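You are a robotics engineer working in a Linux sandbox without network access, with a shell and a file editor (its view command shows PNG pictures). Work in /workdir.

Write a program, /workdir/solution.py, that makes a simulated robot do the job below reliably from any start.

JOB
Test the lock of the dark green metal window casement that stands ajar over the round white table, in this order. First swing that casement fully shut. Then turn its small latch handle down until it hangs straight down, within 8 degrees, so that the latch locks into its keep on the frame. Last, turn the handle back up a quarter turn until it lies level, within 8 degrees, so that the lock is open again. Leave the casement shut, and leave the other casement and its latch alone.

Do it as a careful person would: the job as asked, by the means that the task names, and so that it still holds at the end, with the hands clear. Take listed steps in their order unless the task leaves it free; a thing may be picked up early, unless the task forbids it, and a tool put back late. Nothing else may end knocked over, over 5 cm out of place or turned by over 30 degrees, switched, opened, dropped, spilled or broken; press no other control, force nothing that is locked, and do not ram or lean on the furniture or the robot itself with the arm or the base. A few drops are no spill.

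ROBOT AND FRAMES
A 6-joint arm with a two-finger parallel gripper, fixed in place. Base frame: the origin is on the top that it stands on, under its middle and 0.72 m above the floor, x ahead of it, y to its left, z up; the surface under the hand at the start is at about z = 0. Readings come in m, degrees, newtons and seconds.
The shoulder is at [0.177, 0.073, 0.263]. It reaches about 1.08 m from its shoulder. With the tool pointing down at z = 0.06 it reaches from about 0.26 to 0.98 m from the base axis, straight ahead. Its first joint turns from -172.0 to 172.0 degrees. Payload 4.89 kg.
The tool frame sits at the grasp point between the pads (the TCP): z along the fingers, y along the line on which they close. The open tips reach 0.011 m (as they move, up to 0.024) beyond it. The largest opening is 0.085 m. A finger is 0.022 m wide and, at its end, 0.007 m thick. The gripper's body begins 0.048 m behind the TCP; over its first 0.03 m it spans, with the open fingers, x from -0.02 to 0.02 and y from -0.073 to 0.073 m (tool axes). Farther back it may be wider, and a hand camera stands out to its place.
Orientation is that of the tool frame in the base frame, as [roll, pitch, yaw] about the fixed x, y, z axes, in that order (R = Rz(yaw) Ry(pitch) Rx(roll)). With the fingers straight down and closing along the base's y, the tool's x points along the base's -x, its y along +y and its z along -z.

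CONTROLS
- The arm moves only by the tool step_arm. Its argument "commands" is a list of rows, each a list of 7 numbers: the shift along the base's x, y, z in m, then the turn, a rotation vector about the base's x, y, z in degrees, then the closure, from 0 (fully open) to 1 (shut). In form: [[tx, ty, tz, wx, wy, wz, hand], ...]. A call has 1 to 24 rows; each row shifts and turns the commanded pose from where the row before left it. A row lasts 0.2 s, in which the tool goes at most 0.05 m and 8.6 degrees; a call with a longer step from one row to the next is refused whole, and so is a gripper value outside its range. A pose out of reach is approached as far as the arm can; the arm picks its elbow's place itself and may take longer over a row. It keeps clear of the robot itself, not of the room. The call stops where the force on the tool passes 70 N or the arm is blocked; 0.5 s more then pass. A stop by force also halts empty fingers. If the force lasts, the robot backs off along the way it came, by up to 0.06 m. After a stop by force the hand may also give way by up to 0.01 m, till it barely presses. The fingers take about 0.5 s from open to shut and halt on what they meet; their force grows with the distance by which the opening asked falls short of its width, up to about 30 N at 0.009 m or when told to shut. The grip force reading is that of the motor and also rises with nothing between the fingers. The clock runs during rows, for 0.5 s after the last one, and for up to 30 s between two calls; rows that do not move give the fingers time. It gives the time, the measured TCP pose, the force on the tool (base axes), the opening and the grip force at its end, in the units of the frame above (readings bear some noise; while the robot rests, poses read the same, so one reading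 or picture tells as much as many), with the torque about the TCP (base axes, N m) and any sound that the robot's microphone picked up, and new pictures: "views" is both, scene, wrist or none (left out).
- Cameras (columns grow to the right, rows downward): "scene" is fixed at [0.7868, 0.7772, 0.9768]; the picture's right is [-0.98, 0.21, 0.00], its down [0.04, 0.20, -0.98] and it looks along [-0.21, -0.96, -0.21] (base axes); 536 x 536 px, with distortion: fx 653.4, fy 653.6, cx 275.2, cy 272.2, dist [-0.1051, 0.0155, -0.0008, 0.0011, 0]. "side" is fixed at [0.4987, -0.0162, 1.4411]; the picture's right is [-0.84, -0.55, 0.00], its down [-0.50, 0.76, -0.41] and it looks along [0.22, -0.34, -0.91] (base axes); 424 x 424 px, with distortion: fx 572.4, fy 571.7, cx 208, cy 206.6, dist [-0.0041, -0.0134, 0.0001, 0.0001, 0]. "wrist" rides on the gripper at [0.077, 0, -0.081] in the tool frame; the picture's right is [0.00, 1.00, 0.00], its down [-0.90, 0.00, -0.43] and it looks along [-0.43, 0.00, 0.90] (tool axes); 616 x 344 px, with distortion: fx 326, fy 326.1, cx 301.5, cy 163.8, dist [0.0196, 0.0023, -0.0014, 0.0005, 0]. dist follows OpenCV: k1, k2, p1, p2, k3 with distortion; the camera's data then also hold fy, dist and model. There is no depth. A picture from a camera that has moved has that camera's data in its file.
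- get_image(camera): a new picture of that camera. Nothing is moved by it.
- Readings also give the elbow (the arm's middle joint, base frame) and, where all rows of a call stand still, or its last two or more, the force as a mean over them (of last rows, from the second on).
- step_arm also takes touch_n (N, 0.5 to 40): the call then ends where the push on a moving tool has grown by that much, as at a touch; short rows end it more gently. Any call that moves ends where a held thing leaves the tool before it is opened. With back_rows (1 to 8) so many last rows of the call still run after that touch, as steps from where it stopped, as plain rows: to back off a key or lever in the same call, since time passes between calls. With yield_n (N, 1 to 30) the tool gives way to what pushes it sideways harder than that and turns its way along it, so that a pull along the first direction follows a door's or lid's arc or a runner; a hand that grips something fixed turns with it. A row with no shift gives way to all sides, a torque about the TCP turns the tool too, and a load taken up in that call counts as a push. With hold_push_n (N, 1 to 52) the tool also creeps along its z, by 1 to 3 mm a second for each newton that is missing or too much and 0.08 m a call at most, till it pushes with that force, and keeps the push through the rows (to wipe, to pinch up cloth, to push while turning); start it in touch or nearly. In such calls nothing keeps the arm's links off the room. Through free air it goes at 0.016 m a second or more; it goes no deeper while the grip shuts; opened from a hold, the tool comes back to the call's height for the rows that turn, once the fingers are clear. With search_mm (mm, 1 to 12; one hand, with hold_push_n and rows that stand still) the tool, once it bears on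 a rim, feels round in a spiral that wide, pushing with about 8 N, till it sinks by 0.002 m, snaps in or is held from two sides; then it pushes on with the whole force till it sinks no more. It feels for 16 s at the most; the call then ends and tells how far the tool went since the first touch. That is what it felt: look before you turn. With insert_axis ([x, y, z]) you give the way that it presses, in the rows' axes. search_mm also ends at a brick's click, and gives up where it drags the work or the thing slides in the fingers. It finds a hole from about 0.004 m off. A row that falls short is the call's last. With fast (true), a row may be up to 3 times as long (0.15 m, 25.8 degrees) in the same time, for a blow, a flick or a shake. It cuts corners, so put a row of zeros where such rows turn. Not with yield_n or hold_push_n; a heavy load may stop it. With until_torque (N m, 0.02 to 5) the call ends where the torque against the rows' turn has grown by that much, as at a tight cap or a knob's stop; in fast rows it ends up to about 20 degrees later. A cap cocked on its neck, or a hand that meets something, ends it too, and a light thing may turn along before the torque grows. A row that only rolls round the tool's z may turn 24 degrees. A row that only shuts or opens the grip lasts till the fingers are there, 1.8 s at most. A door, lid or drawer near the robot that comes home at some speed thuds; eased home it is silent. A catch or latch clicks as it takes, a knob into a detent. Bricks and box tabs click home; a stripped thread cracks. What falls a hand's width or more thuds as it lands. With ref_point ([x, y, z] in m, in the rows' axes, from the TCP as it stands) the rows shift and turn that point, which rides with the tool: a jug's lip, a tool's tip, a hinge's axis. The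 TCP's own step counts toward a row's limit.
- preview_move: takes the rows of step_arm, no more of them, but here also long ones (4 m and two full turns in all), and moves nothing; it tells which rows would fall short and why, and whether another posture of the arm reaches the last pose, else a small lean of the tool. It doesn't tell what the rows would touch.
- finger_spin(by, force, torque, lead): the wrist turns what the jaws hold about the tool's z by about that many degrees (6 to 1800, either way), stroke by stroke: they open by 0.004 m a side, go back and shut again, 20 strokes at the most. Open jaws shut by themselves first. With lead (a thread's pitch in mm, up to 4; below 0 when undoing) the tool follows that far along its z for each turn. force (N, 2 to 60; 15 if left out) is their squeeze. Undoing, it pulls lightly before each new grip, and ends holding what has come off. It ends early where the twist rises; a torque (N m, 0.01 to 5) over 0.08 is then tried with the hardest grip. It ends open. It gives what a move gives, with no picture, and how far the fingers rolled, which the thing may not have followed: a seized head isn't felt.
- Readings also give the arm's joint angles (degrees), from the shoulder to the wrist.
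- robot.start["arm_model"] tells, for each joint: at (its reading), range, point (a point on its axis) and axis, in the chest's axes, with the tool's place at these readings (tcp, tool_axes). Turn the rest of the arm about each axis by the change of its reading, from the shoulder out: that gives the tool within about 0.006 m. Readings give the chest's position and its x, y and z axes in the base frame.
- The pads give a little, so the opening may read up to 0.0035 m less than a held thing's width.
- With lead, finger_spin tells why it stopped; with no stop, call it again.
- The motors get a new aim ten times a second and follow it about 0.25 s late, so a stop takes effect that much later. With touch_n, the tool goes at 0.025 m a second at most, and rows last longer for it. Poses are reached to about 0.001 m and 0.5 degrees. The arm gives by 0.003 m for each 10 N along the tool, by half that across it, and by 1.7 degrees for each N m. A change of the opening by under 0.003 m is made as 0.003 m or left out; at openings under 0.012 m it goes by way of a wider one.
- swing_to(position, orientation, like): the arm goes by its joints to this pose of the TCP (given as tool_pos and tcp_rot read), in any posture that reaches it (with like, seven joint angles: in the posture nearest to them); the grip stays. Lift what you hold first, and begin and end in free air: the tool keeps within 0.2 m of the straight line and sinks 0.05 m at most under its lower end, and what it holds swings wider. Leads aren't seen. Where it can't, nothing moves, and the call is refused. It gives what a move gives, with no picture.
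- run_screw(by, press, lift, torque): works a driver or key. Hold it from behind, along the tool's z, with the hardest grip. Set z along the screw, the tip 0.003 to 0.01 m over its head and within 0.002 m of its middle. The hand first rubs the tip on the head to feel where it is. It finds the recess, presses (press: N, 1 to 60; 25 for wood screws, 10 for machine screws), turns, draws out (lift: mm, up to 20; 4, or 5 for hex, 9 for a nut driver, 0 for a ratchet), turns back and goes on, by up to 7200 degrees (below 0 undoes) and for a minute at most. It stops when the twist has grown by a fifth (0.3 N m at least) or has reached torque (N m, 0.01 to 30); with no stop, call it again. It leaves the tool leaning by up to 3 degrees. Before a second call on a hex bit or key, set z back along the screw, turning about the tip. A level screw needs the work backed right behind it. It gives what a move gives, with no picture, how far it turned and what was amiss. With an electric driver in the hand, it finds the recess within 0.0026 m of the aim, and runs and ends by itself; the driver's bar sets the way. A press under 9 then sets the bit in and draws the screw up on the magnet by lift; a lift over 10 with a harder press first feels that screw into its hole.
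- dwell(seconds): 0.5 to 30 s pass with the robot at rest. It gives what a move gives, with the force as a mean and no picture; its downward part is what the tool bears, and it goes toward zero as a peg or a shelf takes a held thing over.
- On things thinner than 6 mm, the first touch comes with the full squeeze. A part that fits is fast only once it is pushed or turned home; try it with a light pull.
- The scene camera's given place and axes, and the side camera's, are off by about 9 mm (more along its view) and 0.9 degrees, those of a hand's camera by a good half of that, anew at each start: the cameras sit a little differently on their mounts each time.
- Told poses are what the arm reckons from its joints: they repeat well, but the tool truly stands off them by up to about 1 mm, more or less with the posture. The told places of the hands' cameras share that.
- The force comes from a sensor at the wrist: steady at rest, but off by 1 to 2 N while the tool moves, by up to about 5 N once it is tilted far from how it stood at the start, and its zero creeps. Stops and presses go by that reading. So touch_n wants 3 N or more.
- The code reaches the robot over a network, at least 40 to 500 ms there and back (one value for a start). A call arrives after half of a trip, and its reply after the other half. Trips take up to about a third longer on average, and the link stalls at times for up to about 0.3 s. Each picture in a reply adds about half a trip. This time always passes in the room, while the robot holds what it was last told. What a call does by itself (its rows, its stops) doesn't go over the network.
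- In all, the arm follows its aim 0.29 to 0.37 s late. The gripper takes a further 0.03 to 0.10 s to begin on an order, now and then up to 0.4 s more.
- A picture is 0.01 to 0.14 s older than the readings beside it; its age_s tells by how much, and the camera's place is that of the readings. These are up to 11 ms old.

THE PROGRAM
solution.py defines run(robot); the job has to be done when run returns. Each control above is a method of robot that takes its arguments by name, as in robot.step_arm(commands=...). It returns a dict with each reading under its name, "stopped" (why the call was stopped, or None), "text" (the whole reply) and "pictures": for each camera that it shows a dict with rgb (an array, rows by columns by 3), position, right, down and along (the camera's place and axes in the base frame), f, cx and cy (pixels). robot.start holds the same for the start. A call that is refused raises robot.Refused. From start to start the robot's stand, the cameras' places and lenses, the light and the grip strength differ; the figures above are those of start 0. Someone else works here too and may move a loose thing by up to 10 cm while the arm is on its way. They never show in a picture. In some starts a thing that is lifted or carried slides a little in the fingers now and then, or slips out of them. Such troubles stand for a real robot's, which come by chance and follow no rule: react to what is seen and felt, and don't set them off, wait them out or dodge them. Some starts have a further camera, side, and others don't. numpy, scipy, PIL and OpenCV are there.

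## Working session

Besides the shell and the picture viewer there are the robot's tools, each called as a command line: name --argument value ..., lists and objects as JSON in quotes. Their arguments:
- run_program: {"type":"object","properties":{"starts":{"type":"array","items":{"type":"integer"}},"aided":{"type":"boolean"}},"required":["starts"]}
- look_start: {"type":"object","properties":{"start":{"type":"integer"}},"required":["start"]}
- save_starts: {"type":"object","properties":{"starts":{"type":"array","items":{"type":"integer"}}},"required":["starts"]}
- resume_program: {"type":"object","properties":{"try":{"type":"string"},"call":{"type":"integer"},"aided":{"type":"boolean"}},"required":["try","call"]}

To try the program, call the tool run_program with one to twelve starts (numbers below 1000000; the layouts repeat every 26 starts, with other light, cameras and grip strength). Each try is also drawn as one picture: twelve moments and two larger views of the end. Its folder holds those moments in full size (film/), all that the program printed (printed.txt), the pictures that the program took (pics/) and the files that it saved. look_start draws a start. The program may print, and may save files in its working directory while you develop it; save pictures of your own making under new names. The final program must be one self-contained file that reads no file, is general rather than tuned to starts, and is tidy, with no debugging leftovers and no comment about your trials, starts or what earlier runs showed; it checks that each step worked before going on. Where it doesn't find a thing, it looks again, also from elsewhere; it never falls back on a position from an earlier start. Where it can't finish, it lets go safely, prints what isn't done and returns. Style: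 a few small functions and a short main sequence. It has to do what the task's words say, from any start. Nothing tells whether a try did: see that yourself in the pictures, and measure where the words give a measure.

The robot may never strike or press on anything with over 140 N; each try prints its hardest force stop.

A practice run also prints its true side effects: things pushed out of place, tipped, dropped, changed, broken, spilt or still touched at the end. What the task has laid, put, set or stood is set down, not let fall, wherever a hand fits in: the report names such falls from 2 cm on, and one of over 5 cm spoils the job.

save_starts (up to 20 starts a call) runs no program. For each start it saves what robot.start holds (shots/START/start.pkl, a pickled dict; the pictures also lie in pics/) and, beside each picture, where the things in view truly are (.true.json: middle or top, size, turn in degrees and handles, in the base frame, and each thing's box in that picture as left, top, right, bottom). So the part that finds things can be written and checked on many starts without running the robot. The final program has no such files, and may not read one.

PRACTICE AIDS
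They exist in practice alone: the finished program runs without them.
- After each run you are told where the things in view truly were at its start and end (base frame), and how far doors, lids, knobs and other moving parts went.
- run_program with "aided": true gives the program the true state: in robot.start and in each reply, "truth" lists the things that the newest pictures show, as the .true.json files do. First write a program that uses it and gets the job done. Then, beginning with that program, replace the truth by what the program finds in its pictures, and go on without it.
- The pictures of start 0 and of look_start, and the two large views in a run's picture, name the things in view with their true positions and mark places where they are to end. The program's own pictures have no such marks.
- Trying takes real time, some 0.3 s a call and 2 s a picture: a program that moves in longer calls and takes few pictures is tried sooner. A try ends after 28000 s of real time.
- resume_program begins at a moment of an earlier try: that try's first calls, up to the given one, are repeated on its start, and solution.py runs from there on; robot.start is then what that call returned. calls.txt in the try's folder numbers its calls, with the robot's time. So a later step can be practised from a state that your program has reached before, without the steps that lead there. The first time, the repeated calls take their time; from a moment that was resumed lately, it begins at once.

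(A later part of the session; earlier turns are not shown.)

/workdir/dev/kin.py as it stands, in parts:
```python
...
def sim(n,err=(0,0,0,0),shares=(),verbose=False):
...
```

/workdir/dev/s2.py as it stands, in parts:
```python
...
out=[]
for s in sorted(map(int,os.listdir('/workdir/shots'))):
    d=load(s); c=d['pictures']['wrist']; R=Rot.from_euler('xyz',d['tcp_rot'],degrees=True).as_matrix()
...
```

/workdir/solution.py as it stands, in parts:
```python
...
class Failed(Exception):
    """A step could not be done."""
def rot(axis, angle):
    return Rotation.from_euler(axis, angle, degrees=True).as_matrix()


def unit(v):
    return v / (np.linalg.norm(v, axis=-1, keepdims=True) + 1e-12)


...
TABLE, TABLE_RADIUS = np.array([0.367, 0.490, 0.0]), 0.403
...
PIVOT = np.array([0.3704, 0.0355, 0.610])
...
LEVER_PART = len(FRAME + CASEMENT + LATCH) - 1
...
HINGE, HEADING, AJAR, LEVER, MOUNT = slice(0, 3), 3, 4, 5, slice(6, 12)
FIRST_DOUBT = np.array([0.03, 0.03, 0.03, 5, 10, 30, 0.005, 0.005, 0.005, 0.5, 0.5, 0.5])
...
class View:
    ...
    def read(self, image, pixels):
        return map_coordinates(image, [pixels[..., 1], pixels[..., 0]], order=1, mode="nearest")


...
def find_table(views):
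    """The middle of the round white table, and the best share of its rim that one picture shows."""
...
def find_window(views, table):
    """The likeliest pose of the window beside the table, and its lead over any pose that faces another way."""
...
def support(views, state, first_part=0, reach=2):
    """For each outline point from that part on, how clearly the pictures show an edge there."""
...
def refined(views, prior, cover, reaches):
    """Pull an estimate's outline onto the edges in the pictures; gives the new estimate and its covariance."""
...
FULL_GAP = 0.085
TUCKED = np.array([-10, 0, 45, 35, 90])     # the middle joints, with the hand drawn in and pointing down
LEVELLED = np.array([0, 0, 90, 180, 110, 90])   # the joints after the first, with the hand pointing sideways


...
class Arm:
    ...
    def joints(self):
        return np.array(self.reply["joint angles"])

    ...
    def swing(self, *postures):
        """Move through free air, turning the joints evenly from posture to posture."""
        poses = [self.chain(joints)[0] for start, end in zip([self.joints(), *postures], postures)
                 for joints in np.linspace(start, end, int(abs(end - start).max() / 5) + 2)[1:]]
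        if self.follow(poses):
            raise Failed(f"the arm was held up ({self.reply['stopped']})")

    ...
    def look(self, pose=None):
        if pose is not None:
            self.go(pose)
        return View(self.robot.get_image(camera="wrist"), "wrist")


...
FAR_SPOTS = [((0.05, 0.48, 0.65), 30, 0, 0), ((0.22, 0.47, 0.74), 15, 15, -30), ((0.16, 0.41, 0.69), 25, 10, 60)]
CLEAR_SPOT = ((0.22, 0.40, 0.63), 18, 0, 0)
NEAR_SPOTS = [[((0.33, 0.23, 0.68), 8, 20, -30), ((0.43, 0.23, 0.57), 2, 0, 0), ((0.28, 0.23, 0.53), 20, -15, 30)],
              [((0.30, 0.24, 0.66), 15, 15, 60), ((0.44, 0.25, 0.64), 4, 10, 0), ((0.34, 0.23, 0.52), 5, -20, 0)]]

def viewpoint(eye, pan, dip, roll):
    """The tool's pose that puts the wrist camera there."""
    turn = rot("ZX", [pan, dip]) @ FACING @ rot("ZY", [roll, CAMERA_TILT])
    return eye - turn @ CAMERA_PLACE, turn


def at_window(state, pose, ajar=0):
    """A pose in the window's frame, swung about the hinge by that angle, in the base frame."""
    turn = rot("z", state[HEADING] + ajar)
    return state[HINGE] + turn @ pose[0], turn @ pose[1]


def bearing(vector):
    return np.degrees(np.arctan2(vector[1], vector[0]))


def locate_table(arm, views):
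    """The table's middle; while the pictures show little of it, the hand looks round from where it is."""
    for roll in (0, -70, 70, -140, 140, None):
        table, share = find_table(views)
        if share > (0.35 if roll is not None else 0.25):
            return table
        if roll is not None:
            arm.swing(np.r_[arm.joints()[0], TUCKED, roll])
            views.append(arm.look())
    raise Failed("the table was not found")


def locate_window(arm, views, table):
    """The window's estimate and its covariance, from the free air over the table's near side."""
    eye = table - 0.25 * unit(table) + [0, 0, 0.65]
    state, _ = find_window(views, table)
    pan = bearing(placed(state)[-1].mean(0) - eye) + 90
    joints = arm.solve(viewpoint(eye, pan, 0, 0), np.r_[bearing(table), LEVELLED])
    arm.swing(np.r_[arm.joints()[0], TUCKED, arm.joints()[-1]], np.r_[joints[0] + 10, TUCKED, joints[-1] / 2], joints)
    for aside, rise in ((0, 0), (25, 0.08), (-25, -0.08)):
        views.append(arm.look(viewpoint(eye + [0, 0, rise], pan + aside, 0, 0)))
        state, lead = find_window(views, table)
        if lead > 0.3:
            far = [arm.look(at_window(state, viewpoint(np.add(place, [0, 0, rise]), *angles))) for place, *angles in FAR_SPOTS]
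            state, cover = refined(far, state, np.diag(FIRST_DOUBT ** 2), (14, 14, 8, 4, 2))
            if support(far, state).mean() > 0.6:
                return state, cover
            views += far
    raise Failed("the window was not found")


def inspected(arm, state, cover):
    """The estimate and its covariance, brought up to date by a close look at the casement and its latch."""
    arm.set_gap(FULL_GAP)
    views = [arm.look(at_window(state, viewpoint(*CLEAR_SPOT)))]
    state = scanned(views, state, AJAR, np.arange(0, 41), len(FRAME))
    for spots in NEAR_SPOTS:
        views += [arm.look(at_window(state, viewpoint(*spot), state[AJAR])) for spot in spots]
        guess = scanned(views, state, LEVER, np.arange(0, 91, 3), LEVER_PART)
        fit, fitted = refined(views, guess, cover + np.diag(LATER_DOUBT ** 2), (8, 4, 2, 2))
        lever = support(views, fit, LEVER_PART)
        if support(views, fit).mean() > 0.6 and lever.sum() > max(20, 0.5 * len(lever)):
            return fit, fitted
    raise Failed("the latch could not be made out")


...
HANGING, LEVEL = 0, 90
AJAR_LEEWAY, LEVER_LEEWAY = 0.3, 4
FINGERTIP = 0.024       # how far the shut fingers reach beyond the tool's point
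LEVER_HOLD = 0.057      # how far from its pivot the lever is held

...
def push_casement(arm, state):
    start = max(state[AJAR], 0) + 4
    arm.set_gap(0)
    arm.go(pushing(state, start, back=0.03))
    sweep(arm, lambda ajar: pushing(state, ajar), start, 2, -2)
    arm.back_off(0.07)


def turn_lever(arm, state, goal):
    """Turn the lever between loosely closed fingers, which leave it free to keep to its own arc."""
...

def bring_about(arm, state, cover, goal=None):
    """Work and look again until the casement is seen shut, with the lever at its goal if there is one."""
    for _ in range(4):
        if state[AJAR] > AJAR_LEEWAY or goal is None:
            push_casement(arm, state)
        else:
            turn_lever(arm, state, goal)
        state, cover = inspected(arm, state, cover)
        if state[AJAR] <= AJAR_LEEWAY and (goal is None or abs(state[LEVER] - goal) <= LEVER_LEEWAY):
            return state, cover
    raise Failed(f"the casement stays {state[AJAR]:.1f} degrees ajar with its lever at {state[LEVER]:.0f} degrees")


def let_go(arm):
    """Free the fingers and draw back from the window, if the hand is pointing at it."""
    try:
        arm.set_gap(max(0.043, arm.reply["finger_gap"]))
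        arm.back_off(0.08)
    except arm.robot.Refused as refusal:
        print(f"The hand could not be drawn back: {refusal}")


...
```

```bash
cd /workdir; python3 - <<'E'
p='/workdir/solution.py'; s=open(p).read()
s=s.replace("((0.43, 0.23, 0.57), 2, 0, 0)","((0.45, 0.23, 0.57), -2, 0, 0)").replace("((0.44, 0.25, 0.64), 4, 10, 0)","((0.46, 0.25, 0.62), -2, 10, 0)")
open(p,'w').write(s)
E
cd dev; cat > s4.py <<'E'
from kin import *
for n in (0,1,2): sim(n,verbose=True)
for n in sorted(map(int,os.listdir('/workdir/shots'))): sim(n)
for n in (0,1,2,41,216789,28):
    for e in ((30,0,0,0),(-30,0,0,0),(15,25,.04,-.04),(-15,-20,-.04,-.04),(60,0,0,0),(-60,0,0,0),(90,0,0,0),(180,0,0,0)): 
        try: sim(n,e)
        except Exception as x: print(n,e,repr(x))
    sim(n,shares=(0,0,0,0,0))
E
python3 s4.py
```

```text
  transit 62 min [-58. -11.   0.  18.  24.  90. -58.] max [  2.   6.   0. 120. 199. 116.  90.] clear 0.108
  far 34 min [ -6. -21.   0.  80. 132. 118.  90.] max [ -0.  11.   0. 127. 226. 137. 136.] clear 0.160
  push 55 min [-23.  10.   0.  56. 182. 115.  90.] max [ -4.  36.   0. 107. 226. 142. 136.] clear -0.025
  near 150 min [-29.   6.   0.  61. 141. 105.  89.] max [ -9.  51.   0. 108. 249. 144. 158.] clear 0.036
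  turn0 61 min [-29.  24.   0.  53. 191. 105. 104.] max [-17.  54.   0.  96. 249. 144. 162.] clear -0.015
  turn90 61 min [-29.  21.   0.  56. 161. 105. 104.] max [-17.  52.   0.  96. 249. 144. 162.] clear -0.015
0 (0, 0, 0, 0) rows 423 transit clear 0.108 (start 0.108) j6max 144 j7max 162 j2min -21
  transit 47 min [ 39. -10.   0.   9.  20.  90.  39.] max [ 50.  12.   0. 118. 200. 120.  90.] clear 0.241
  far 35 min [ 38. -18.   0.  78. 133. 118.  90.] max [ 44.  13.   0. 126. 225. 136. 137.] clear 0.160
  push 55 min [ 22.  12.   0.  51. 180. 115.  90.] max [ 40.  39.   0. 105. 225. 142. 137.] clear -0.025
  near 150 min [ 17.   8.   0.  56. 140. 105.  89.] max [ 35.  54.   0. 105. 247. 144. 159.] clear 0.036
  turn0 61 min [ 17.  27.   0.  47. 189. 105. 104.] max [ 28.  57.   0.  92. 247. 144. 162.] clear -0.015
  turn90 61 min [ 17.  23.   0.  51. 160. 105. 104.] max [ 27.  55.   0.  92. 247. 143. 162.] clear -0.015
1 (0, 0, 0, 0) rows 409 transit clear 0.241 (start 0.310) j6max 144 j7max 162 j2min -18
  transit 57 min [-37. -10.   0.  21.  25.  90. -37.] max [ 44.   4.   0. 119. 200. 115.  90.] clear 0.151
  far 33 min [ 27. -21.   0.  80. 137. 106.  90.] max [ 38.  12.   0. 127. 224. 129. 140.] clear 0.158
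  push 55 min [ 18.  12.   0.  47. 178. 110.  90.] max [ 33.  41.   0. 106. 224. 138. 140.] clear -0.025
  near 151 min [ 12.   7.   0.  55. 141. 101.  87.] max [ 29.  54.   0. 106. 246. 140. 161.] clear 0.036
  turn0 61 min [ 12.  28.   0.  44. 188. 101. 106.] max [ 24.  59.   0.  89. 246. 140. 164.] clear -0.015
  turn90 61 min [ 12.  25.   0.  48. 161. 101. 106.] max [ 23.  57.   0.  89. 246. 140. 164.] clear -0.015
2 (0, 0, 0, 0) rows 418 transit clear 0.151 (start 0.151) j6max 140 j7max 164 j2min -21
0 (0, 0, 0, 0) rows 423 transit clear 0.108 (start 0.108) j6max 144 j7max 162 j2min -21
1 (0, 0, 0, 0) rows 409 transit clear 0.241 (start 0.310) j6max 144 j7max 162 j2min -18
2 (0, 0, 0, 0) rows 418 transit clear 0.151 (start 0.151) j6max 140 j7max 164 j2min -21
3 (0, 0, 0, 0) rows 418 transit clear 0.211 (start 0.211) j6max 144 j7max 162 j2min -20
4 (0, 0, 0, 0) rows 416 transit clear 0.134 (start 0.134) j6max 144 j7max 162 j2min -18
5 (0, 0, 0, 0) rows 411 transit clear 0.226 (start 0.226) j6max 140 j7max 164 j2min -21
6 (0, 0, 0, 0) rows 422 transit clear 0.131 (start 0.131) j6max 144 j7max 162 j2min -21
7 (0, 0, 0, 0) rows 421 transit clear 0.136 (start 0.136) j6max 144 j7max 162 j2min -18
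8 (0, 0, 0, 0) rows 406 transit clear 0.254 (start 0.334) j6max 140 j7max 164 j2min -21
9 (0, 0, 0, 0) rows 416 transit clear 0.224 (start 0.250) j6max 144 j7max 162 j2min -20
10 (0, 0, 0, 0) rows 409 transit clear 0.241 (start 0.261) j6max 144 j7max 162 j2min -18
11 (0, 0, 0, 0) rows 409 transit clear 0.254 (start 0.284) j6max 140 j7max 164 j2min -21
12 (0, 0, 0, 0) rows 419 transit clear 0.177 (start 0.177) j6max 144 j7max 162 j2min -21
13 (0, 0, 0, 0) rows 413 transit clear 0.216 (start 0.216) j6max 144 j7max 162 j2min -18
14 (0, 0, 0, 0) rows 406 transit clear 0.254 (start 0.337) j6max 140 j7max 164 j2min -21
15 (0, 0, 0, 0) rows 412 transit clear 0.225 (start 0.339) j6max 144 j7max 162 j2min -21
16 (0, 0, 0, 0) rows 412 transit clear 0.232 (start 0.232) j6max 144 j7max 162 j2min -18
17 (0, 0, 0, 0) rows 419 transit clear 0.165 (start 0.165) j6max 140 j7max 164 j2min -21
18 (0, 0, 0, 0) rows 413 transit clear 0.225 (start 0.295) j6max 144 j7max 162 j2min -21
19 (0, 0, 0, 0) rows 407 transit clear 0.240 (start 0.332) j6max 144 j7max 162 j2min -18
20 (0, 0, 0, 0) rows 407 transit clear 0.254 (start 0.308) j6max 140 j7max 164 j2min -21
21 (0, 0, 0, 0) rows 418 transit clear 0.114 (start 0.114) j6max 144 j7max 162 j2min -18
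22 (0, 0, 0, 0) rows 417 transit clear 0.149 (start 0.149) j6max 140 j7max 164 j2min -21
23 (0, 0, 0, 0) rows 414 transit clear 0.181 (start 0.181) j6max 144 j7max 162 j2min -18
24 (0, 0, 0, 0) rows 411 transit clear 0.228 (start 0.228) j6max 140 j7max 164 j2min -21
25 (0, 0, 0, 0) rows 408 transit clear 0.254 (start 0.300) j6max 140 j7max 164 j2min -21
26 (0, 0, 0, 0) rows 420 transit clear 0.170 (start 0.170) j6max 144 j7max 162 j2min -20
27 (0, 0, 0, 0) rows 414 transit clear 0.212 (start 0.212) j6max 144 j7max 162 j2min -18
28 (0, 0, 0, 0) rows 422 transit clear 0.186 (start 0.189) j6max 140 j7max 164 j2min -21
29 (0, 0, 0, 0) rows 423 transit clear 0.111 (start 0.111) j6max 144 j7max 162 j2min -21
30 (0, 0, 0, 0) rows 408 transit clear 0.241 (start 0.308) j6max 144 j7max 162 j2min -18
31 (0, 0, 0, 0) rows 415 transit clear 0.160 (start 0.160) j6max 140 j7max 164 j2min -21
32 (0, 0, 0, 0) rows 425 transit clear 0.077 (start 0.077) j6max 144 j7max 162 j2min -21
33 (0, 0, 0, 0) rows 422 transit clear 0.141 (start 0.141) j6max 144 j7max 162 j2min -18
34 (0, 0, 0, 0) rows 410 transit clear 0.254 (start 0.284) j6max 140 j7max 164 j2min -21
35 (0, 0, 0, 0) rows 422 transit clear 0.130 (start 0.130) j6max 144 j7max 162 j2min -21
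36 (0, 0, 0, 0) rows 409 transit clear 0.241 (start 0.259) j6max 144 j7max 162 j2min -18
37 (0, 0, 0, 0) rows 420 transit clear 0.177 (start 0.177) j6max 140 j7max 164 j2min -21
38 (0, 0, 0, 0) rows 415 transit clear 0.224 (start 0.261) j6max 144 j7max 162 j2min -20
39 (0, 0, 0, 0) rows 413 transit clear 0.177 (start 0.177) j6max 144 j7max 162 j2min -18
40 (0, 0, 0, 0) rows 416 transit clear 0.108 (start 0.108) j6max 140 j7max 164 j2min -21
41 (0, 0, 0, 0) rows 431 transit clear 0.103 (start 0.103) j6max 144 j7max 162 j2min -21
42 (0, 0, 0, 0) rows 412 transit clear 0.222 (start 0.222) j6max 144 j7max 162 j2min -18
43 (0, 0, 0, 0) rows 406 transit clear 0.254 (start 0.322) j6max 140 j7max 164 j2min -21
44 (0, 0, 0, 0) rows 412 transit clear 0.225 (start 0.298) j6max 144 j7max 162 j2min -21
45 (0, 0, 0, 0) rows 410 transit clear 0.241 (start 0.257) j6max 144 j7max 162 j2min -18
46 (0, 0, 0, 0) rows 417 transit clear 0.148 (start 0.148) j6max 140 j7max 164 j2min -21
47 (0, 0, 0, 0) rows 414 transit clear 0.157 (start 0.157) j6max 144 j7max 162 j2min -18
48 (0, 0, 0, 0) rows 407 transit clear 0.254 (start 0.305) j6max 140 j7max 164 j2min -21
49 (0, 0, 0, 0) rows 417 transit clear 0.112 (start 0.112) j6max 144 j7max 162 j2min -18
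50 (0, 0, 0, 0) rows 407 transit clear 0.254 (start 0.308) j6max 140 j7max 164 j2min -21
51 (0, 0, 0, 0) rows 412 transit clear 0.221 (start 0.221) j6max 140 j7max 164 j2min -21
1004 (0, 0, 0, 0) rows 423 transit clear 0.147 (start 0.155) j6max 144 j7max 162 j2min -18
2011 (0, 0, 0, 0) rows 420 transit clear 0.169 (start 0.169) j6max 144 j7max 162 j2min -21
3019 (0, 0, 0, 0) rows 410 transit clear 0.225 (start 0.328) j6max 144 j7max 162 j2min -21
4023 (0, 0, 0, 0) rows 418 transit clear 0.116 (start 0.116) j6max 144 j7max 162 j2min -18
50007 (0, 0, 0, 0) rows 418 transit clear 0.209 (start 0.209) j6max 144 j7max 162 j2min -20
61234 (0, 0, 0, 0) rows 411 transit clear 0.241 (start 0.244) j6max 144 j7max 162 j2min -18
72345 (0, 0, 0, 0) rows 408 transit clear 0.241 (start 0.314) j6max 144 j7max 162 j2min -18
83456 (0, 0, 0, 0) rows 410 transit clear 0.254 (start 0.276) j6max 140 j7max 164 j2min -21
94567 (0, 0, 0, 0) rows 411 transit clear 0.236 (start 0.236) j6max 140 j7max 164 j2min -21
105678 (0, 0, 0, 0) rows 416 transit clear 0.150 (start 0.150) j6max 140 j7max 164 j2min -21
216789 (0, 0, 0, 0) rows 418 transit clear 0.069 (start 0.069) j6max 144 j7max 162 j2min -18
327890 (0, 0, 0, 0) rows 411 transit clear 0.241 (start 0.245) j6max 144 j7max 162 j2min -18
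438901 (0, 0, 0, 0) rows 415 transit clear 0.167 (start 0.167) j6max 144 j7max 162 j2min -18
549012 (0, 0, 0, 0) rows 417 transit clear 0.149 (start 0.149) j6max 140 j7max 164 j2min -21
0 (30, 0, 0, 0) rows 429 transit clear 0.108 (start 0.108) j6max 144 j7max 162 j2min -21
0 (-30, 0, 0, 0) rows 430 transit clear 0.108 (start 0.108) j6max 155 j7max 162 j2min -21
0 (15, 25, 0.04, -0.04) rows 425 transit clear 0.108 (start 0.108) j6max 144 j7max 162 j2min -21
0 (-15, -20, -0.04, -0.04) rows 425 transit clear 0.108 (start 0.108) j6max 144 j7max 162 j2min -21
0 (60, 0, 0, 0) rows 434 transit clear 0.108 (start 0.108) j6max 144 j7max 162 j2min -21
0 (-60, 0, 0, 0) AssertionError()
0 (90, 0, 0, 0) rows 439 transit clear 0.108 (start 0.108) j6max 144 j7max 162 j2min -21
0 (180, 0, 0, 0) rows 448 transit clear 0.026 (start 0.108) j6max 144 j7max 162 j2min -21
0 (0, 0, 0, 0) rows 588 transit clear 0.107 (start 0.107) j6max 144 j7max 162 j2min -21
1 (30, 0, 0, 0) rows 410 transit clear 0.230 (start 0.310) j6max 144 j7max 162 j2min -18
1 (-30, 0, 0, 0) rows 416 transit clear 0.257 (start 0.310) j6max 156 j7max 162 j2min -18
1 (15, 25, 0.04, -0.04) rows 406 transit clear 0.201 (start 0.310) j6max 144 j7max 162 j2min -18
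1 (-15, -20, -0.04, -0.04) rows 412 transit clear 0.267 (start 0.310) j6max 144 j7max 162 j2min -18
1 (60, 0, 0, 0) rows 417 transit clear 0.184 (start 0.310) j6max 144 j7max 162 j2min -18
1 (-60, 0, 0, 0) AssertionError()
1 (90, 0, 0, 0) rows 422 transit clear 0.141 (start 0.310) j6max 144 j7max 162 j2min -18
1 (180, 0, 0, 0) rows 430 transit clear 0.041 (start 0.310) j6max 144 j7max 162 j2min -18
1 (0, 0, 0, 0) rows 569 transit clear 0.241 (start 0.310) j6max 144 j7max 162 j2min -18
2 (30, 0, 0, 0) rows 420 transit clear 0.151 (start 0.151) j6max 140 j7max 164 j2min -21
2 (-30, 0, 0, 0) rows 427 transit clear 0.151 (start 0.151) j6max 151 j7max 164 j2min -21
2 (15, 25, 0.04, -0.04) rows 418 transit clear 0.151 (start 0.151) j6max 140 j7max 164 j2min -21
2 (-15, -20, -0.04, -0.04) rows 423 transit clear 0.151 (start 0.151) j6max 140 j7max 164 j2min -21
2 (60, 0, 0, 0) rows 426 transit clear 0.151 (start 0.151) j6max 140 j7max 164 j2min -21
2 (-60, 0, 0, 0) AssertionError()
2 (90, 0, 0, 0) rows 430 transit clear 0.151 (start 0.151) j6max 140 j7max 164 j2min -21
2 (180, 0, 0, 0) rows 439 transit clear 0.062 (start 0.151) j6max 140 j7max 164 j2min -21
2 (0, 0, 0, 0) rows 585 transit clear 0.140 (start 0.150) j6max 140 j7max 164 j2min -21
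41 (30, 0, 0, 0) rows 437 transit clear 0.103 (start 0.103) j6max 144 j7max 162 j2min -21
41 (-30, 0, 0, 0) rows 438 transit clear 0.103 (start 0.103) j6max 155 j7max 162 j2min -21
41 (15, 25, 0.04, -0.04) rows 433 transit clear 0.103 (start 0.103) j6max 144 j7max 162 j2min -21
41 (-15, -20, -0.04, -0.04) rows 433 transit clear 0.103 (start 0.103) j6max 144 j7max 162 j2min -21
41 (60, 0, 0, 0) rows 442 transit clear 0.103 (start 0.103) j6max 144 j7max 162 j2min -21
41 (-60, 0, 0, 0) AssertionError()
41 (90, 0, 0, 0) rows 447 transit clear 0.103 (start 0.103) j6max 144 j7max 162 j2min -21
41 (180, 0, 0, 0) rows 456 transit clear 0.027 (start 0.103) j6max 144 j7max 162 j2min -21
41 (0, 0, 0, 0) rows 597 transit clear 0.086 (start 0.101) j6max 144 j7max 162 j2min -21
216789 (30, 0, 0, 0) rows 419 transit clear 0.069 (start 0.069) j6max 144 j7max 162 j2min -18
216789 (-30, 0, 0, 0) rows 425 transit clear 0.069 (start 0.069) j6max 156 j7max 162 j2min -18
216789 (15, 25, 0.04, -0.04) rows 415 transit clear 0.069 (start 0.069) j6max 144 j7max 162 j2min -18
216789 (-15, -20, -0.04, -0.04) rows 422 transit clear 0.069 (start 0.069) j6max 144 j7max 162 j2min -18
216789 (60, 0, 0, 0) rows 426 transit clear 0.069 (start 0.069) j6max 144 j7max 162 j2min -18
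216789 (-60, 0, 0, 0) AssertionError()
216789 (90, 0, 0, 0) rows 430 transit clear 0.069 (start 0.069) j6max 144 j7max 162 j2min -18
216789 (180, 0, 0, 0) rows 439 transit clear 0.040 (start 0.069) j6max 144 j7max 162 j2min -18
216789 (0, 0, 0, 0) rows 568 transit clear 0.069 (start 0.069) j6max 144 j7max 162 j2min -18
28 (30, 0, 0, 0) rows 424 transit clear 0.185 (start 0.189) j6max 140 j7max 164 j2min -21
28 (-30, 0, 0, 0) rows 431 transit clear 0.186 (start 0.189) j6max 151 j7max 164 j2min -21
28 (15, 25, 0.04, -0.04) rows 422 transit clear 0.186 (start 0.189) j6max 140 j7max 164 j2min -21
28 (-15, -20, -0.04, -0.04) rows 427 transit clear 0.186 (start 0.189) j6max 140 j7max 164 j2min -21
28 (60, 0, 0, 0) rows 430 transit clear 0.185 (start 0.189) j6max 140 j7max 164 j2min -21
28 (-60, 0, 0, 0) AssertionError()
28 (90, 0, 0, 0) rows 434 transit clear 0.167 (start 0.189) j6max 140 j7max 164 j2min -21
28 (180, 0, 0, 0) rows 443 transit clear 0.062 (start 0.189) j6max 140 j7max 164 j2min -21
28 (0, 0, 0, 0) rows 589 transit clear 0.143 (start 0.188) j6max 140 j7max 164 j2min -21
```

```bash
cd /workdir; python3 - <<'E'
p='/workdir/solution.py'; s=open(p).read()
a=s.index("def locate_table(arm, views):"); b=s.index("def inspected(")
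s=s[:a]+'''def locate_table(arm, views):
    """The table's middle; while the pictures show little of it, the hand looks round from where it is."""
    table, share = find_table(views)
    for roll in (0, -70, 70, -140, 140):
        if share > 0.35:
            break
        arm.swing(np.r_[arm.joints()[0], TUCKED, roll])
        views.append(arm.look())
        table, share = find_table(views)
    if share < 0.2:
        raise Failed("the table was not found")
    return table


def locate_window(arm, views, table):
    """The window's estimate and its covariance; the search starts in the free air over the table's near side."""
    ahead, eye = np.degrees(np.arctan2(table[1], table[0])), table - 0.25 * unit(table) + [0, 0, 0.65]
    arm.swing(np.r_[arm.joints()[0], TUCKED, arm.joints()[-1]], np.r_[ahead, TUCKED, 45], np.r_[ahead, SIDEWAYS])
    for pan, rise in ((30, 0), (55, 0.06), (15, -0.06), (85, 0)):
        views.append(arm.look(viewpoint(eye + [0, 0, rise], ahead + pan, 0, 0)))
        state, lead = find_window(views, table)
        if lead < 0.3:
            continue
        far = [arm.look(at_window(state, viewpoint(np.add(place, [0, 0, rise]), *angles))) for place, *angles in FAR_SPOTS]
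        state, cover = refined(far, state, np.diag(FIRST_DOUBT ** 2), (14, 14, 8, 4, 2))
        if support(far, state).mean() > 0.6:
            return state, cover
        views += far
    raise Failed("the window was not found")


'''+s[b:]
s=s.replace('''def bearing(vector):
    return np.degrees(np.arctan2(vector[1], vector[0]))


''','')
s=s.replace('''TUCKED = np.array([-10, 0, 45, 35, 90])     # the middle joints, with the hand drawn in and pointing down
LEVELLED = np.array([0, 0, 90, 180, 110, 90])   # the joints after the first, with the hand pointing sideways
''','''TUCKED = [-10, 0, 45, 35, 90]           # all joints but the first and last, with the hand drawn in, pointing down
SIDEWAYS = [-15, 0, 120, 195, 115, 90]  # all joints but the first, with the hand drawn in and level
''')
a=s.index("def bring_about("); b=s.index("def let_go(")
s=s[:a]+'''def bring_about(arm, state, cover, goal):
    """Work and look again until the casement is seen shut, with the lever at its goal if there is one."""
    for attempt in range(4):
        if state[AJAR] <= AJAR_LEEWAY and goal is not None:
            turn_lever(arm, state, goal)
        elif attempt and state[AJAR] > 1 and state[LEVER] < BOLT_CLEAR:
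            turn_lever(arm, state, LEVEL)
        else:
            push_casement(arm, state)
        state, cover = inspected(arm, state, cover)
        if state[AJAR] <= AJAR_LEEWAY and (goal is None or abs(state[LEVER] - goal) <= LEVER_LEEWAY):
            return state, cover
    raise Failed(f"the casement stays {state[AJAR]:.1f} degrees ajar with its lever at {state[LEVER]:.0f} degrees")


'''+s[b:]
s=s.replace('''AJAR_LEEWAY, LEVER_LEEWAY = 0.3, 4
''','''AJAR_LEEWAY, LEVER_LEEWAY = 0.3, 4
BOLT_CLEAR = 50         # with the lever below this angle, the bolt meets the keep's front and holds the casement ajar
''')
open(p,'w').write(s)
E
cd dev; sed -i 's/if calls\[0\]==1: st.*/if calls[0]<=err[0]: return st,0/' kin.py; cat > s4.py <<'E'
from kin import *
for n in (0,1,2): sim(n,verbose=True)
for n in (15,40,41,216789,28,19,32): 
    sim(n); sim(n,(3,0,.03,-.03)); sim(n,(0,0,-.04,.04))
E
python3 s4.py
```

```text
  transit 65 min [-58. -15.   0.  18.  24.  90. -58.] max [  7.   6.   0. 121. 199. 115.  90.] clear 0.108
  far 35 min [-10. -21.   0.  80. 132. 110.  90.] max [ -0.  11.   0. 127. 226. 137. 136.] clear 0.160
  push 55 min [-23.  10.   0.  56. 182. 115.  90.] max [ -4.  36.   0. 107. 226. 142. 136.] clear -0.025
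  near 150 min [-29.   6.   0.  61. 141. 105.  89.] max [ -9.  51.   0. 108. 249. 144. 158.] clear 0.036
  turn0 61 min [-29.  24.   0.  53. 191. 105. 104.] max [-17.  54.   0.  96. 249. 144. 162.] clear -0.015
  turn90 61 min [-29.  21.   0.  56. 161. 105. 104.] max [-17.  52.   0.  96. 249. 144. 162.] clear -0.015
0 (0, 0, 0, 0) rows 427 transit clear 0.108 (start 0.108) j6max 144 j7max 162 j2min -21
  transit 47 min [ 37. -15.   0.   9.  20.  90.  39.] max [ 48.  12.   0. 120. 200. 115.  90.] clear 0.240
  far 34 min [ 38. -18.   0.  78. 133. 116.  90.] max [ 44.  13.   0. 126. 225. 136. 137.] clear 0.160
  push 55 min [ 22.  12.   0.  51. 180. 115.  90.] max [ 40.  39.   0. 105. 225. 142. 137.] clear -0.025
  near 150 min [ 17.   8.   0.  56. 140. 105.  89.] max [ 35.  54.   0. 105. 247. 144. 159.] clear 0.036
  turn0 61 min [ 17.  27.   0.  47. 189. 105. 104.] max [ 28.  57.   0.  92. 247. 144. 162.] clear -0.015
  turn90 61 min [ 17.  23.   0.  51. 160. 105. 104.] max [ 27.  55.   0.  92. 247. 143. 162.] clear -0.015
1 (0, 0, 0, 0) rows 408 transit clear 0.240 (start 0.310) j6max 144 j7max 162 j2min -18
  transit 59 min [-37. -15.   0.  21.  25.  90. -37.] max [ 45.   4.   0. 120. 200. 115.  90.] clear 0.151
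  far 33 min [ 27. -21.   0.  80. 137. 106.  90.] max [ 38.  12.   0. 127. 224. 129. 140.] clear 0.158
  push 55 min [ 18.  12.   0.  47. 178. 110.  90.] max [ 33.  41.   0. 106. 224. 138. 140.] clear -0.025
  near 151 min [ 12.   7.   0.  55. 141. 101.  87.] max [ 29.  54.   0. 106. 246. 140. 161.] clear 0.036
  turn0 61 min [ 12.  28.   0.  44. 188. 101. 106.] max [ 24.  59.   0.  89. 246. 140. 164.] clear -0.015
  turn90 61 min [ 12.  25.   0.  48. 161. 101. 106.] max [ 23.  57.   0.  89. 246. 140. 164.] clear -0.015
2 (0, 0, 0, 0) rows 420 transit clear 0.151 (start 0.151) j6max 140 j7max 164 j2min -21
15 (0, 0, 0, 0) rows 416 transit clear 0.224 (start 0.339) j6max 144 j7max 162 j2min -21
15 (3, 0, 0.03, -0.03) rows 472 transit clear 0.093 (start 0.339) j6max 144 j7max 162 j2min -21
15 (0, 0, -0.04, 0.04) rows 418 transit clear 0.261 (start 0.339) j6max 144 j7max 162 j2min -21
40 (0, 0, 0, 0) rows 418 transit clear 0.108 (start 0.108) j6max 140 j7max 164 j2min -21
40 (3, 0, 0.03, -0.03) rows 471 transit clear 0.108 (start 0.108) j6max 140 j7max 164 j2min -21
40 (0, 0, -0.04, 0.04) rows 418 transit clear 0.108 (start 0.108) j6max 140 j7max 164 j2min -21
41 (0, 0, 0, 0) rows 435 transit clear 0.103 (start 0.103) j6max 144 j7max 162 j2min -21
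41 (3, 0, 0.03, -0.03) rows 491 transit clear 0.093 (start 0.103) j6max 144 j7max 162 j2min -21
41 (0, 0, -0.04, 0.04) rows 437 transit clear 0.103 (start 0.103) j6max 144 j7max 162 j2min -21
216789 (0, 0, 0, 0) rows 418 transit clear 0.069 (start 0.069) j6max 144 j7max 162 j2min -18
216789 (3, 0, 0.03, -0.03) rows 474 transit clear 0.069 (start 0.069) j6max 144 j7max 162 j2min -18
216789 (0, 0, -0.04, 0.04) rows 419 transit clear 0.069 (start 0.069) j6max 144 j7max 162 j2min -18
28 (0, 0, 0, 0) rows 424 transit clear 0.186 (start 0.189) j6max 140 j7max 164 j2min -21
28 (3, 0, 0.03, -0.03) rows 478 transit clear 0.152 (start 0.189) j6max 140 j7max 164 j2min -21
28 (0, 0, -0.04, 0.04) rows 425 transit clear 0.186 (start 0.189) j6max 140 j7max 164 j2min -21
19 (0, 0, 0, 0) rows 407 transit clear 0.239 (start 0.332) j6max 144 j7max 162 j2min -18
19 (3, 0, 0.03, -0.03) rows 464 transit clear 0.122 (start 0.332) j6max 144 j7max 162 j2min -18
19 (0, 0, -0.04, 0.04) rows 409 transit clear 0.275 (start 0.332) j6max 144 j7max 162 j2min -18
32 (0, 0, 0, 0) rows 429 transit clear 0.077 (start 0.077) j6max 144 j7max 162 j2min -21
32 (3, 0, 0.03, -0.03) rows 485 transit clear 0.077 (start 0.077) j6max 144 j7max 162 j2min -21
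32 (0, 0, -0.04, 0.04) rows 431 transit clear 0.077 (start 0.077) j6max 144 j7max 162 j2min -21
```

```bash
cd /workdir; cp solution.py dev/clean.py; cat > dev/wrap.py <<'E'


# ---- development wrapper
import pickle, time
np.set_printoptions(precision=2, suppress=True, linewidth=220)
_run, _ft, _fw, _rf = run, find_table, find_window, refined
LOG = []; T = {}
def _true(t):
    c = [x for x in t if x['name'] == 'near window casement']; l = [x for x in t if x['name'] == 'near window latch']
    if c and l:
        c, l = c[0], l[0]; p = np.array(c['pivot']); d = np.array(l['pivot']) - p
        yaw = np.degrees(np.arctan2(d[1], d[0])) - np.degrees(np.arctan2(0.0137, 0.3695)) - c['now']
        T.update(h=np.array([p[0], p[1], 0]), yaw=round(yaw / 45) * 45, ajar=c['now'], lever=l['now'])
class Spy:
    def __init__(s, r):
        s.r, s.start, s.Refused = r, dict(r.start), r.Refused; _true(r.start.get('truth', []))
        if NOSIDE: s.start['pictures'] = {k: v for k, v in r.start['pictures'].items() if k != 'side'}
    def step_arm(s, **k):
        r = s.r.step_arm(**k)
        if 'touch_n' in k or r['stopped']:
            print('  call', len(k['commands']), k.get('touch_n'), 't', r['time'], 'F', rot('z', -T.get('yaw', 0)) @ r['wrist_force'], 'gap', r['finger_gap'], 'q', r['joint angles'], (r['stopped'] or '')[:40], [l for l in r['text'].split('\n') if 'sound' in l or 'click' in l or 'thud' in l])
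        return r
    def get_image(s, **k):
        r = s.r.get_image(**k); _true(r.get('truth', [])); LOG.append(dict(pic=r['pictures']['wrist'], T=dict(T))); return r
def find_table(v):
    r = _ft(v); print('table', len(v), r, (r[0] - T['h'] - rot('z', T['yaw']) @ TABLE) * 1000 if T else ''); return r
def _show(tag, st):
    if not T: return print(tag, st[:6])
    piv = st[HINGE] + rot('z', st[3] + st[4]) @ PIVOT; pt = T['h'] + rot('z', T['yaw'] + T['ajar']) @ PIVOT
    print(tag, 'pivot err', 1000 * rot('z', -T['yaw']) @ (piv - pt), 'hinge', 1000 * (st[:3] - T['h']), 'head %.2f ajar %.2f (%.1f) lever %.1f (%.1f)' % (st[3] - T['yaw'], st[4], T['ajar'], st[5], T['lever']), 'mount', 1000 * st[6:9], st[9:])
def find_window(v, t):
    r = _fw(v, t); _show('rough lead %.2f' % r[1], r[0]); return r
def refined(v, *a):
    r = _rf(v, *a); l = support(v, r[0], LEVER_PART); _show('fit %d sup %.2f lev %.0f/%d' % (len(v), support(v, r[0]).mean(), l.sum(), len(l)), r[0]); return r
def run(robot):
    try: _run(Spy(robot))
    finally: pickle.dump(LOG, open('log.pkl', 'wb'))
E
cat > dev/mk.sh <<'E'
#!/bin/bash
# usage: mk.sh True|False  (hide the side camera)
(cat /workdir/dev/clean.py; echo "NOSIDE = $1"; cat /workdir/dev/wrap.py) > /workdir/solution.py
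E
chmod +x dev/mk.sh; dev/mk.sh True; python3 -c "import solution"
```

```text
(no output)
```

run_program --starts '[28,216789,41]' --aided true

```text
start 28: the program ran to its end; ended at 253 s after 88 calls; force stops 0; side effects: none; picture: runs/007_start28/film.png
truly, at the start (base frame, m): near window casement middle [0.747, 0.115, 0.629], turned to 19.8 degrees (shut 0.0, open 50.0); near window latch middle [0.78, 0.282, 0.599], turned to 60.0 degrees (shut 0.0, open 90.0)
truly, at the end (base frame, m): near window casement middle [0.797, 0.072, 0.629], turned to 0.0 degrees (shut 0.0, open 50.0); near window latch middle [0.882, 0.216, 0.608], turned to 90.0 degrees (shut 0.0, open 90.0)
truly, parts that move: near window casement turns from 0 (shut) to 50 (open) degrees: 19.8 at the start, -0 to 19.8 on the way, 0 at the end; near window latch turns from 0 (shut) to 90 (open) degrees: 60 at the start, -0 to 90 on the way, 90 at the end; far window latch turns from 0 (shut) to 90 (open) degrees: 0 at the start, 0 to 0 on the way, 0 at the end
. 0. 0.] [0. 0. 0.]
fit 3 sup 0.38 lev 62/111 pivot err [ -4.33 -19.36 -21.88] hinge [166.38 -37.36 -21.88] head 13.64 ajar 30.54 (19.8) lever 46.0 (60.0) mount [ 0.89 -0.59  9.31] [-0.43 -1.    0.15]
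rough lead 0.36 pivot err [-18.06   0.39   0.  ] hinge [131.85 -33.83   0.  ] head 15.00 ajar 27.50 (19.8) lever 45.0 (60.0) mount [0. 0. 0.] [0. 0. 0.]
fit 3 sup 0.42 lev 35/123 pivot err [-23.37 -24.01  -4.09] hinge [197.62 -48.39  -4.09] head 16.04 ajar 34.58 (19.8) lever 43.5 (60.0) mount [ 5.81  6.89 12.33] [-0.06 -0.13 -0.08]
rough lead 2.31 pivot err [5.8  4.73 0.  ] hinge [1.97 7.01 0.  ] head 0.00 ajar 20.00 (19.8) lever 45.0 (60.0) mount [0. 0. 0.] [0. 0. 0.]
fit 3 sup 0.91 lev 91/99 pivot err [-0.37 -1.33  0.71] hinge [ 0.57 -1.17  0.71] head -0.00 ajar 19.79 (19.8) lever 60.1 (60.0) mount [ 0.72 -0.71  0.69] [-0.65  0.46  0.11]
  call 21 12 t 155.9 F [-5.37  5.52 -0.4 ] gap 0.0 q [19.0, 36.9, 0.0, 54.1, 181.0, 130.1, 89.7]  []
  call 21 7 t 159.5 F [-3.75  5.16  0.3 ] gap 0.0 q [18.7, 39.0, 0.0, 50.4, 179.1, 131.9, 90.4] stopped in row 15: the force on the tool []
fit 4 sup 0.98 lev 139/142 pivot err [-0.53  0.11  1.15] hinge [-0.25 -0.46  1.15] head -0.03 ajar 0.07 (-0.0) lever 60.0 (59.9) mount [ 0.18 -0.81 -0.04] [-0.64  0.51  0.1 ]
Done: shut the casement (ajar 0.1 degrees, lever 60.0 degrees).
  call 2 7 t 185.2 F [-4.38  3.82  0.2 ] gap 0.0429 q [16.0, 33.8, 0.0, 72.3, 188.9, 129.4, 128.0]  []
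  call 21 12 t 191.4 F [-5.87  3.75  0.8 ] gap 0.0171 q [18.7, 54.7, 0.0, 51.2, 215.4, 135.0, 162.7]  []
  call 21 7 t 195.2 F [-6.65  3.68  1.7 ] gap 0.0171 q [19.1, 57.8, 0.0, 45.8, 215.8, 136.2, 163.7] stopped in row 16: the force on the tool []
fit 4 sup 0.98 lev 58/58 pivot err [-0.69  0.59  1.11] hinge [-0.63 -0.29  1.11] head -0.03 ajar 0.09 (0.0) lever 0.0 (-0.0) mount [ 0.19 -0.9  -0.39] [-0.65  0.52  0.1 ]
Done: lock the latch (ajar 0.1 degrees, lever 0.0 degrees).
  call 2 7 t 222.5 F [-4.03  4.31  0.8 ] gap 0.0429 q [18.9, 56.6, 0.0, 48.1, 216.4, 135.6, 164.1]  []
  call 21 12 t 228.7 F [-2.69  2.4  -2.2 ] gap 0.0171 q [16.6, 30.5, 0.0, 67.0, 167.1, 133.0, 111.9]  []
  call 21 7 t 232.5 F [-4.03  2.76 -4.8 ] gap 0.0177 q [16.8, 30.7, 0.0, 65.4, 164.4, 134.2, 109.9] stopped in row 16: the force on the tool []
fit 4 sup 0.98 lev 93/100 pivot err [-0.55  0.57  1.04] hinge [-0.76 -0.02  1.04] head -0.04 ajar 0.05 (0.0) lever 90.0 (90.0) mount [ 0.07 -0.92 -0.52] [-0.64  0.53  0.1 ]
Done: unlock the latch (ajar 0.0 degrees, lever 90.0 degrees).

start 216789: the program ran to its end; ended at 118 s after 34 calls; force stops 0; side effects: none; picture: runs/007_start216789/film.png
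truly, at the start (base frame, m): near window casement middle [0.711, 0.15, 0.629], turned to 19.8 degrees (shut 0.0, open 50.0); near window latch middle [0.744, 0.317, 0.599], turned to 60.0 degrees (shut 0.0, open 90.0)
truly, at the end (base frame, m): near window casement middle [0.711, 0.15, 0.629], turned to 19.8 degrees (shut 0.0, open 50.0); near window latch middle [0.744, 0.317, 0.599], turned to 60.0 degrees (shut 0.0, open 90.0)
truly, parts that move: near window casement turns from 0 (shut) to 50 (open) degrees: 19.8 at the start, 19.8 to 19.8 on the way, 19.8 at the end; near window latch turns from 0 (shut) to 90 (open) degrees: 60 at the start, 60 to 60 on the way, 60 at the end
table 2 (array([0.48, 0.58, 0.  ]), np.float64(0.1527777777777778)) [-47.03 -11.99   0.  ]
table 3 (array([0.52, 0.58, 0.  ]), np.float64(0.25)) [ -7.03 -11.99   0.  ]
table 4 (array([0.52, 0.58, 0.  ]), np.float64(0.375)) [ -7.03 -11.99   0.  ]
rough lead 0.03 pivot err [100.56  58.69   0.  ] hinge [343.9  142.18   0.  ] head 37.50 ajar 32.50 (19.8) lever 45.0 (60.0) mount [0. 0. 0.] [0. 0. 0.]
rough lead 0.95 pivot err [188.24  17.19   0.  ] hinge [320.56 130.87   0.  ] head 36.00 ajar 15.00 (19.8) lever 45.0 (60.0) mount [0. 0. 0.] [0. 0. 0.]
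fit 3 sup 0.32 lev 36/96 pivot err [149.59  23.02 -14.12] hinge [347.95 124.75 -14.12] head 36.00 ajar 24.45 (19.8) lever 34.8 (60.0) mount [-23.51   8.03   3.12] [0.33 1.08 0.91]
rough lead 0.33 pivot err [ -3.08 -15.63  -0.  ] hinge [144.04 -34.94   0.  ] head 13.50 ajar 27.50 (19.8) lever 45.0 (60.0) mount [0. 0. 0.] [0. 0. 0.]
fit 3 sup 0.41 lev 41/123 pivot err [-20.96 -26.14  -5.39] hinge [200.48 -48.26  -5.39] head 15.40 ajar 35.17 (19.8) lever 42.2 (60.0) mount [-0.04 11.48  2.85] [ 0.5  -0.23  0.87]
rough lead 0.64 pivot err [ -3.08 -15.63  -0.  ] hinge [144.04 -34.94   0.  ] head 13.50 ajar 27.50 (19.8) lever 45.0 (60.0) mount [0. 0. 0.] [0. 0. 0.]
fit 3 sup 0.40 lev 51/125 pivot err [-21.19 -15.    -5.63] hinge [177.19 -43.18  -5.63] head 14.37 ajar 33.81 (19.8) lever 38.1 (60.0) mount [-1.57 -0.99 -3.48] [-0.42 -0.29  0.84]
The hand could not be drawn back: -0.0011764705882351123 is not a number from 0 to 1
Stopped: the window was not found. Not done: shut the casement, lock the latch, unlock the latch.

start 41: the program ran to its end; ended at 8 s after 5 calls; force stops 1, the hardest at 96 N; side effects: none; picture: runs/007_start41/film.png
truly, at the start (base frame, m): near window casement middle [0.609, -0.347, 0.629], turned to 19.8 degrees (shut 0.0, open 50.0); near window latch middle [0.751, -0.252, 0.599], turned to 60.0 degrees (shut 0.0, open 90.0)
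truly, at the end (base frame, m): near window casement middle [0.609, -0.347, 0.629], turned to 19.8 degrees (shut 0.0, open 50.0); near window latch middle [0.751, -0.252, 0.599], turned to 60.0 degrees (shut 0.0, open 90.0)
truly, parts that move: near window casement turns from 0 (shut) to 50 (open) degrees: 19.8 at the start, 19.8 to 19.8 on the way, 19.8 at the end; near window latch turns from 0 (shut) to 90 (open) degrees: 60 at the start, 60 to 60 on the way, 60 at the end
table 2 (array([0.78, 0.1 , 0.  ]), np.float64(0.3888888888888889)) [-11.   4.   0.]
  call 24 None t 7.5 F [ 2.  -0.6  0.6] gap 0.0852 q [-74.3, -8.0, 0.0, 58.8, 79.1, 82.4, -47.0] stopped in row 11: the force on the tool []
The hand could not be drawn back: -0.0023529411764704466 is not a number from 0 to 1
Stopped: the arm was held up (stopped in row 11: the force on the tool passed its limit at 96 N (the readings are from after the stop); the commanded pose is now the measured one). Not done: shut the casement, lock the latch, unlock the latch.
```

View /workdir/runs/007_start41/film.png

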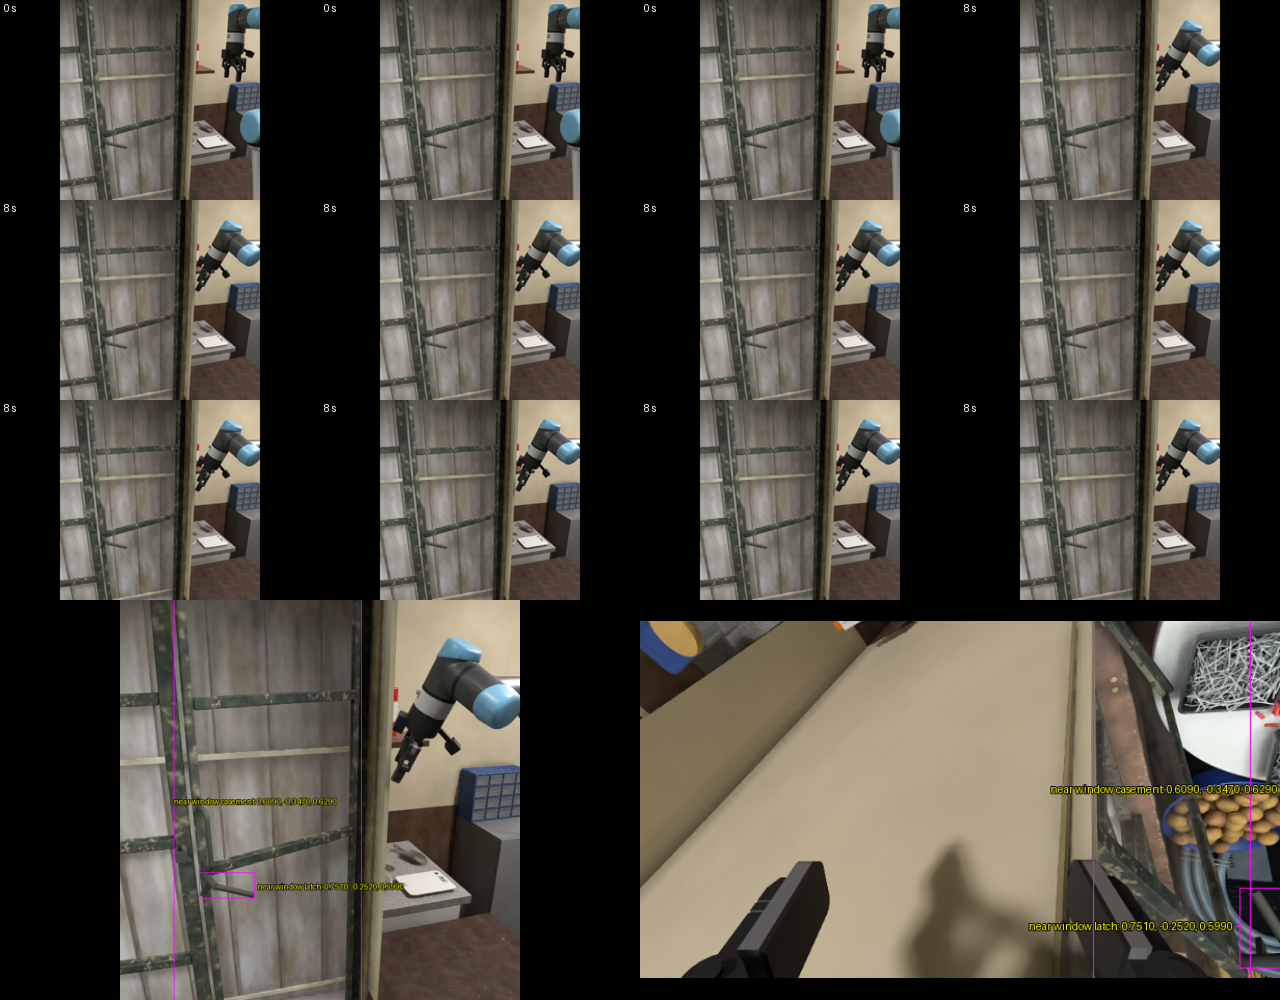

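```bash
cd /workdir/runs; cat 007_start41/calls.txt | cut -c1-600; cat 007_start28/printed.txt | head -14 | cut -c1-220; ls 007_start216789/pics | head -50
```

```text
1 2.4 s step_arm
2 3.5 s step_arm
3 4.7 s step_arm
4 7.5 s step_arm
table 2 (array([ 0.64, -0.56,  0.  ]), np.float64(0.1527777777777778)) [   77.97 -1116.99     0.  ]
table 3 (array([0.54, 0.54, 0.  ]), np.float64(0.20833333333333334)) [-22.03 -16.99   0.  ]
table 4 (array([0.54, 0.54, 0.  ]), np.float64(0.4305555555555556)) [-22.03 -16.99   0.  ]
rough lead 0.31 pivot err [-18.06   0.39   0.  ] hinge [131.85 -33.83   0.  ] head 15.00 ajar 27.50 (19.8) lever 45.0 (60.0) mount [0. 0. 0.] [0. 0. 0.]
fit 3 sup 0.41 lev 37/115 pivot err [ -1.23 -21.92 -15.67] hinge [176.54 -36.43 -15.67] head 14.83 ajar 30.30 (19.8) lever 44.5 (60.0) mount [-1.17 -0.56  8.56] [-0.   -0.55 -0.02]
rough lead 0.35 pivot err [-21.87   2.5    0.  ] hinge [143.85 -33.83   0.  ] head 15.00 ajar 30.00 (19.8) lever 45.0 (60.0) mount [0. 0. 0.] [0. 0. 0.]
fit 3 sup 0.38 lev 62/111 pivot err [ -4.33 -19.36 -21.88] hinge [166.38 -37.36 -21.88] head 13.64 ajar 30.54 (19.8) lever 46.0 (60.0) mount [ 0.89 -0.59  9.31] [-0.43 -1.    0.15]
rough lead 0.36 pivot err [-18.06   0.39   0.  ] hinge [131.85 -33.83   0.  ] head 15.00 ajar 27.50 (19.8) lever 45.0 (60.0) mount [0. 0. 0.] [0. 0. 0.]
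fit 3 sup 0.42 lev 35/123 pivot err [-23.37 -24.01  -4.09] hinge [197.62 -48.39  -4.09] head 16.04 ajar 34.58 (19.8) lever 43.5 (60.0) mount [ 5.81  6.89 12.33] [-0.06 -0.13 -0.08]
rough lead 2.31 pivot err [5.8  4.73 0.  ] hinge [1.97 7.01 0.  ] head 0.00 ajar 20.00 (19.8) lever 45.0 (60.0) mount [0. 0. 0.] [0. 0. 0.]
fit 3 sup 0.91 lev 91/99 pivot err [-0.37 -1.33  0.71] hinge [ 0.57 -1.17  0.71] head -0.00 ajar 19.79 (19.8) lever 60.1 (60.0) mount [ 0.72 -0.71  0.69] [-0.65  0.46  0.11]
  call 21 12 t 155.9 F [-5.37  5.52 -0.4 ] gap 0.0 q [19.0, 36.9, 0.0, 54.1, 181.0, 130.1, 89.7]  []
  call 21 7 t 159.5 F [-3.75  5.16  0.3 ] gap 0.0 q [18.7, 39.0, 0.0, 50.4, 179.1, 131.9, 90.4] stopped in row 15: the force on the tool []
fit 4 sup 0.98 lev 139/142 pivot err [-0.53  0.11  1.15] hinge [-0.25 -0.46  1.15] head -0.03 ajar 0.07 (-0.0) lever 60.0 (59.9) mount [ 0.18 -0.81 -0.04] [-0.64  0.51  0.1 ]
000_scene.json
000_scene.png
000_side.json
000_side.png
000_wrist.json
000_wrist.png
002_wrist.json
002_wrist.png
005_wrist.json
005_wrist.png
012_wrist.json
012_wrist.png
015_wrist.json
015_wrist.png
018_wrist.json
018_wrist.png
020_wrist.json
020_wrist.png
023_wrist.json
023_wrist.png
025_wrist.json
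025_wrist.png
028_wrist.json
028_wrist.png
030_wrist.json
030_wrist.png
033_wrist.json
033_wrist.png
035_wrist.json
035_wrist.png
038_wrist.json
038_wrist.png
040_wrist.json
040_wrist.png
043_wrist.json
043_wrist.png
```

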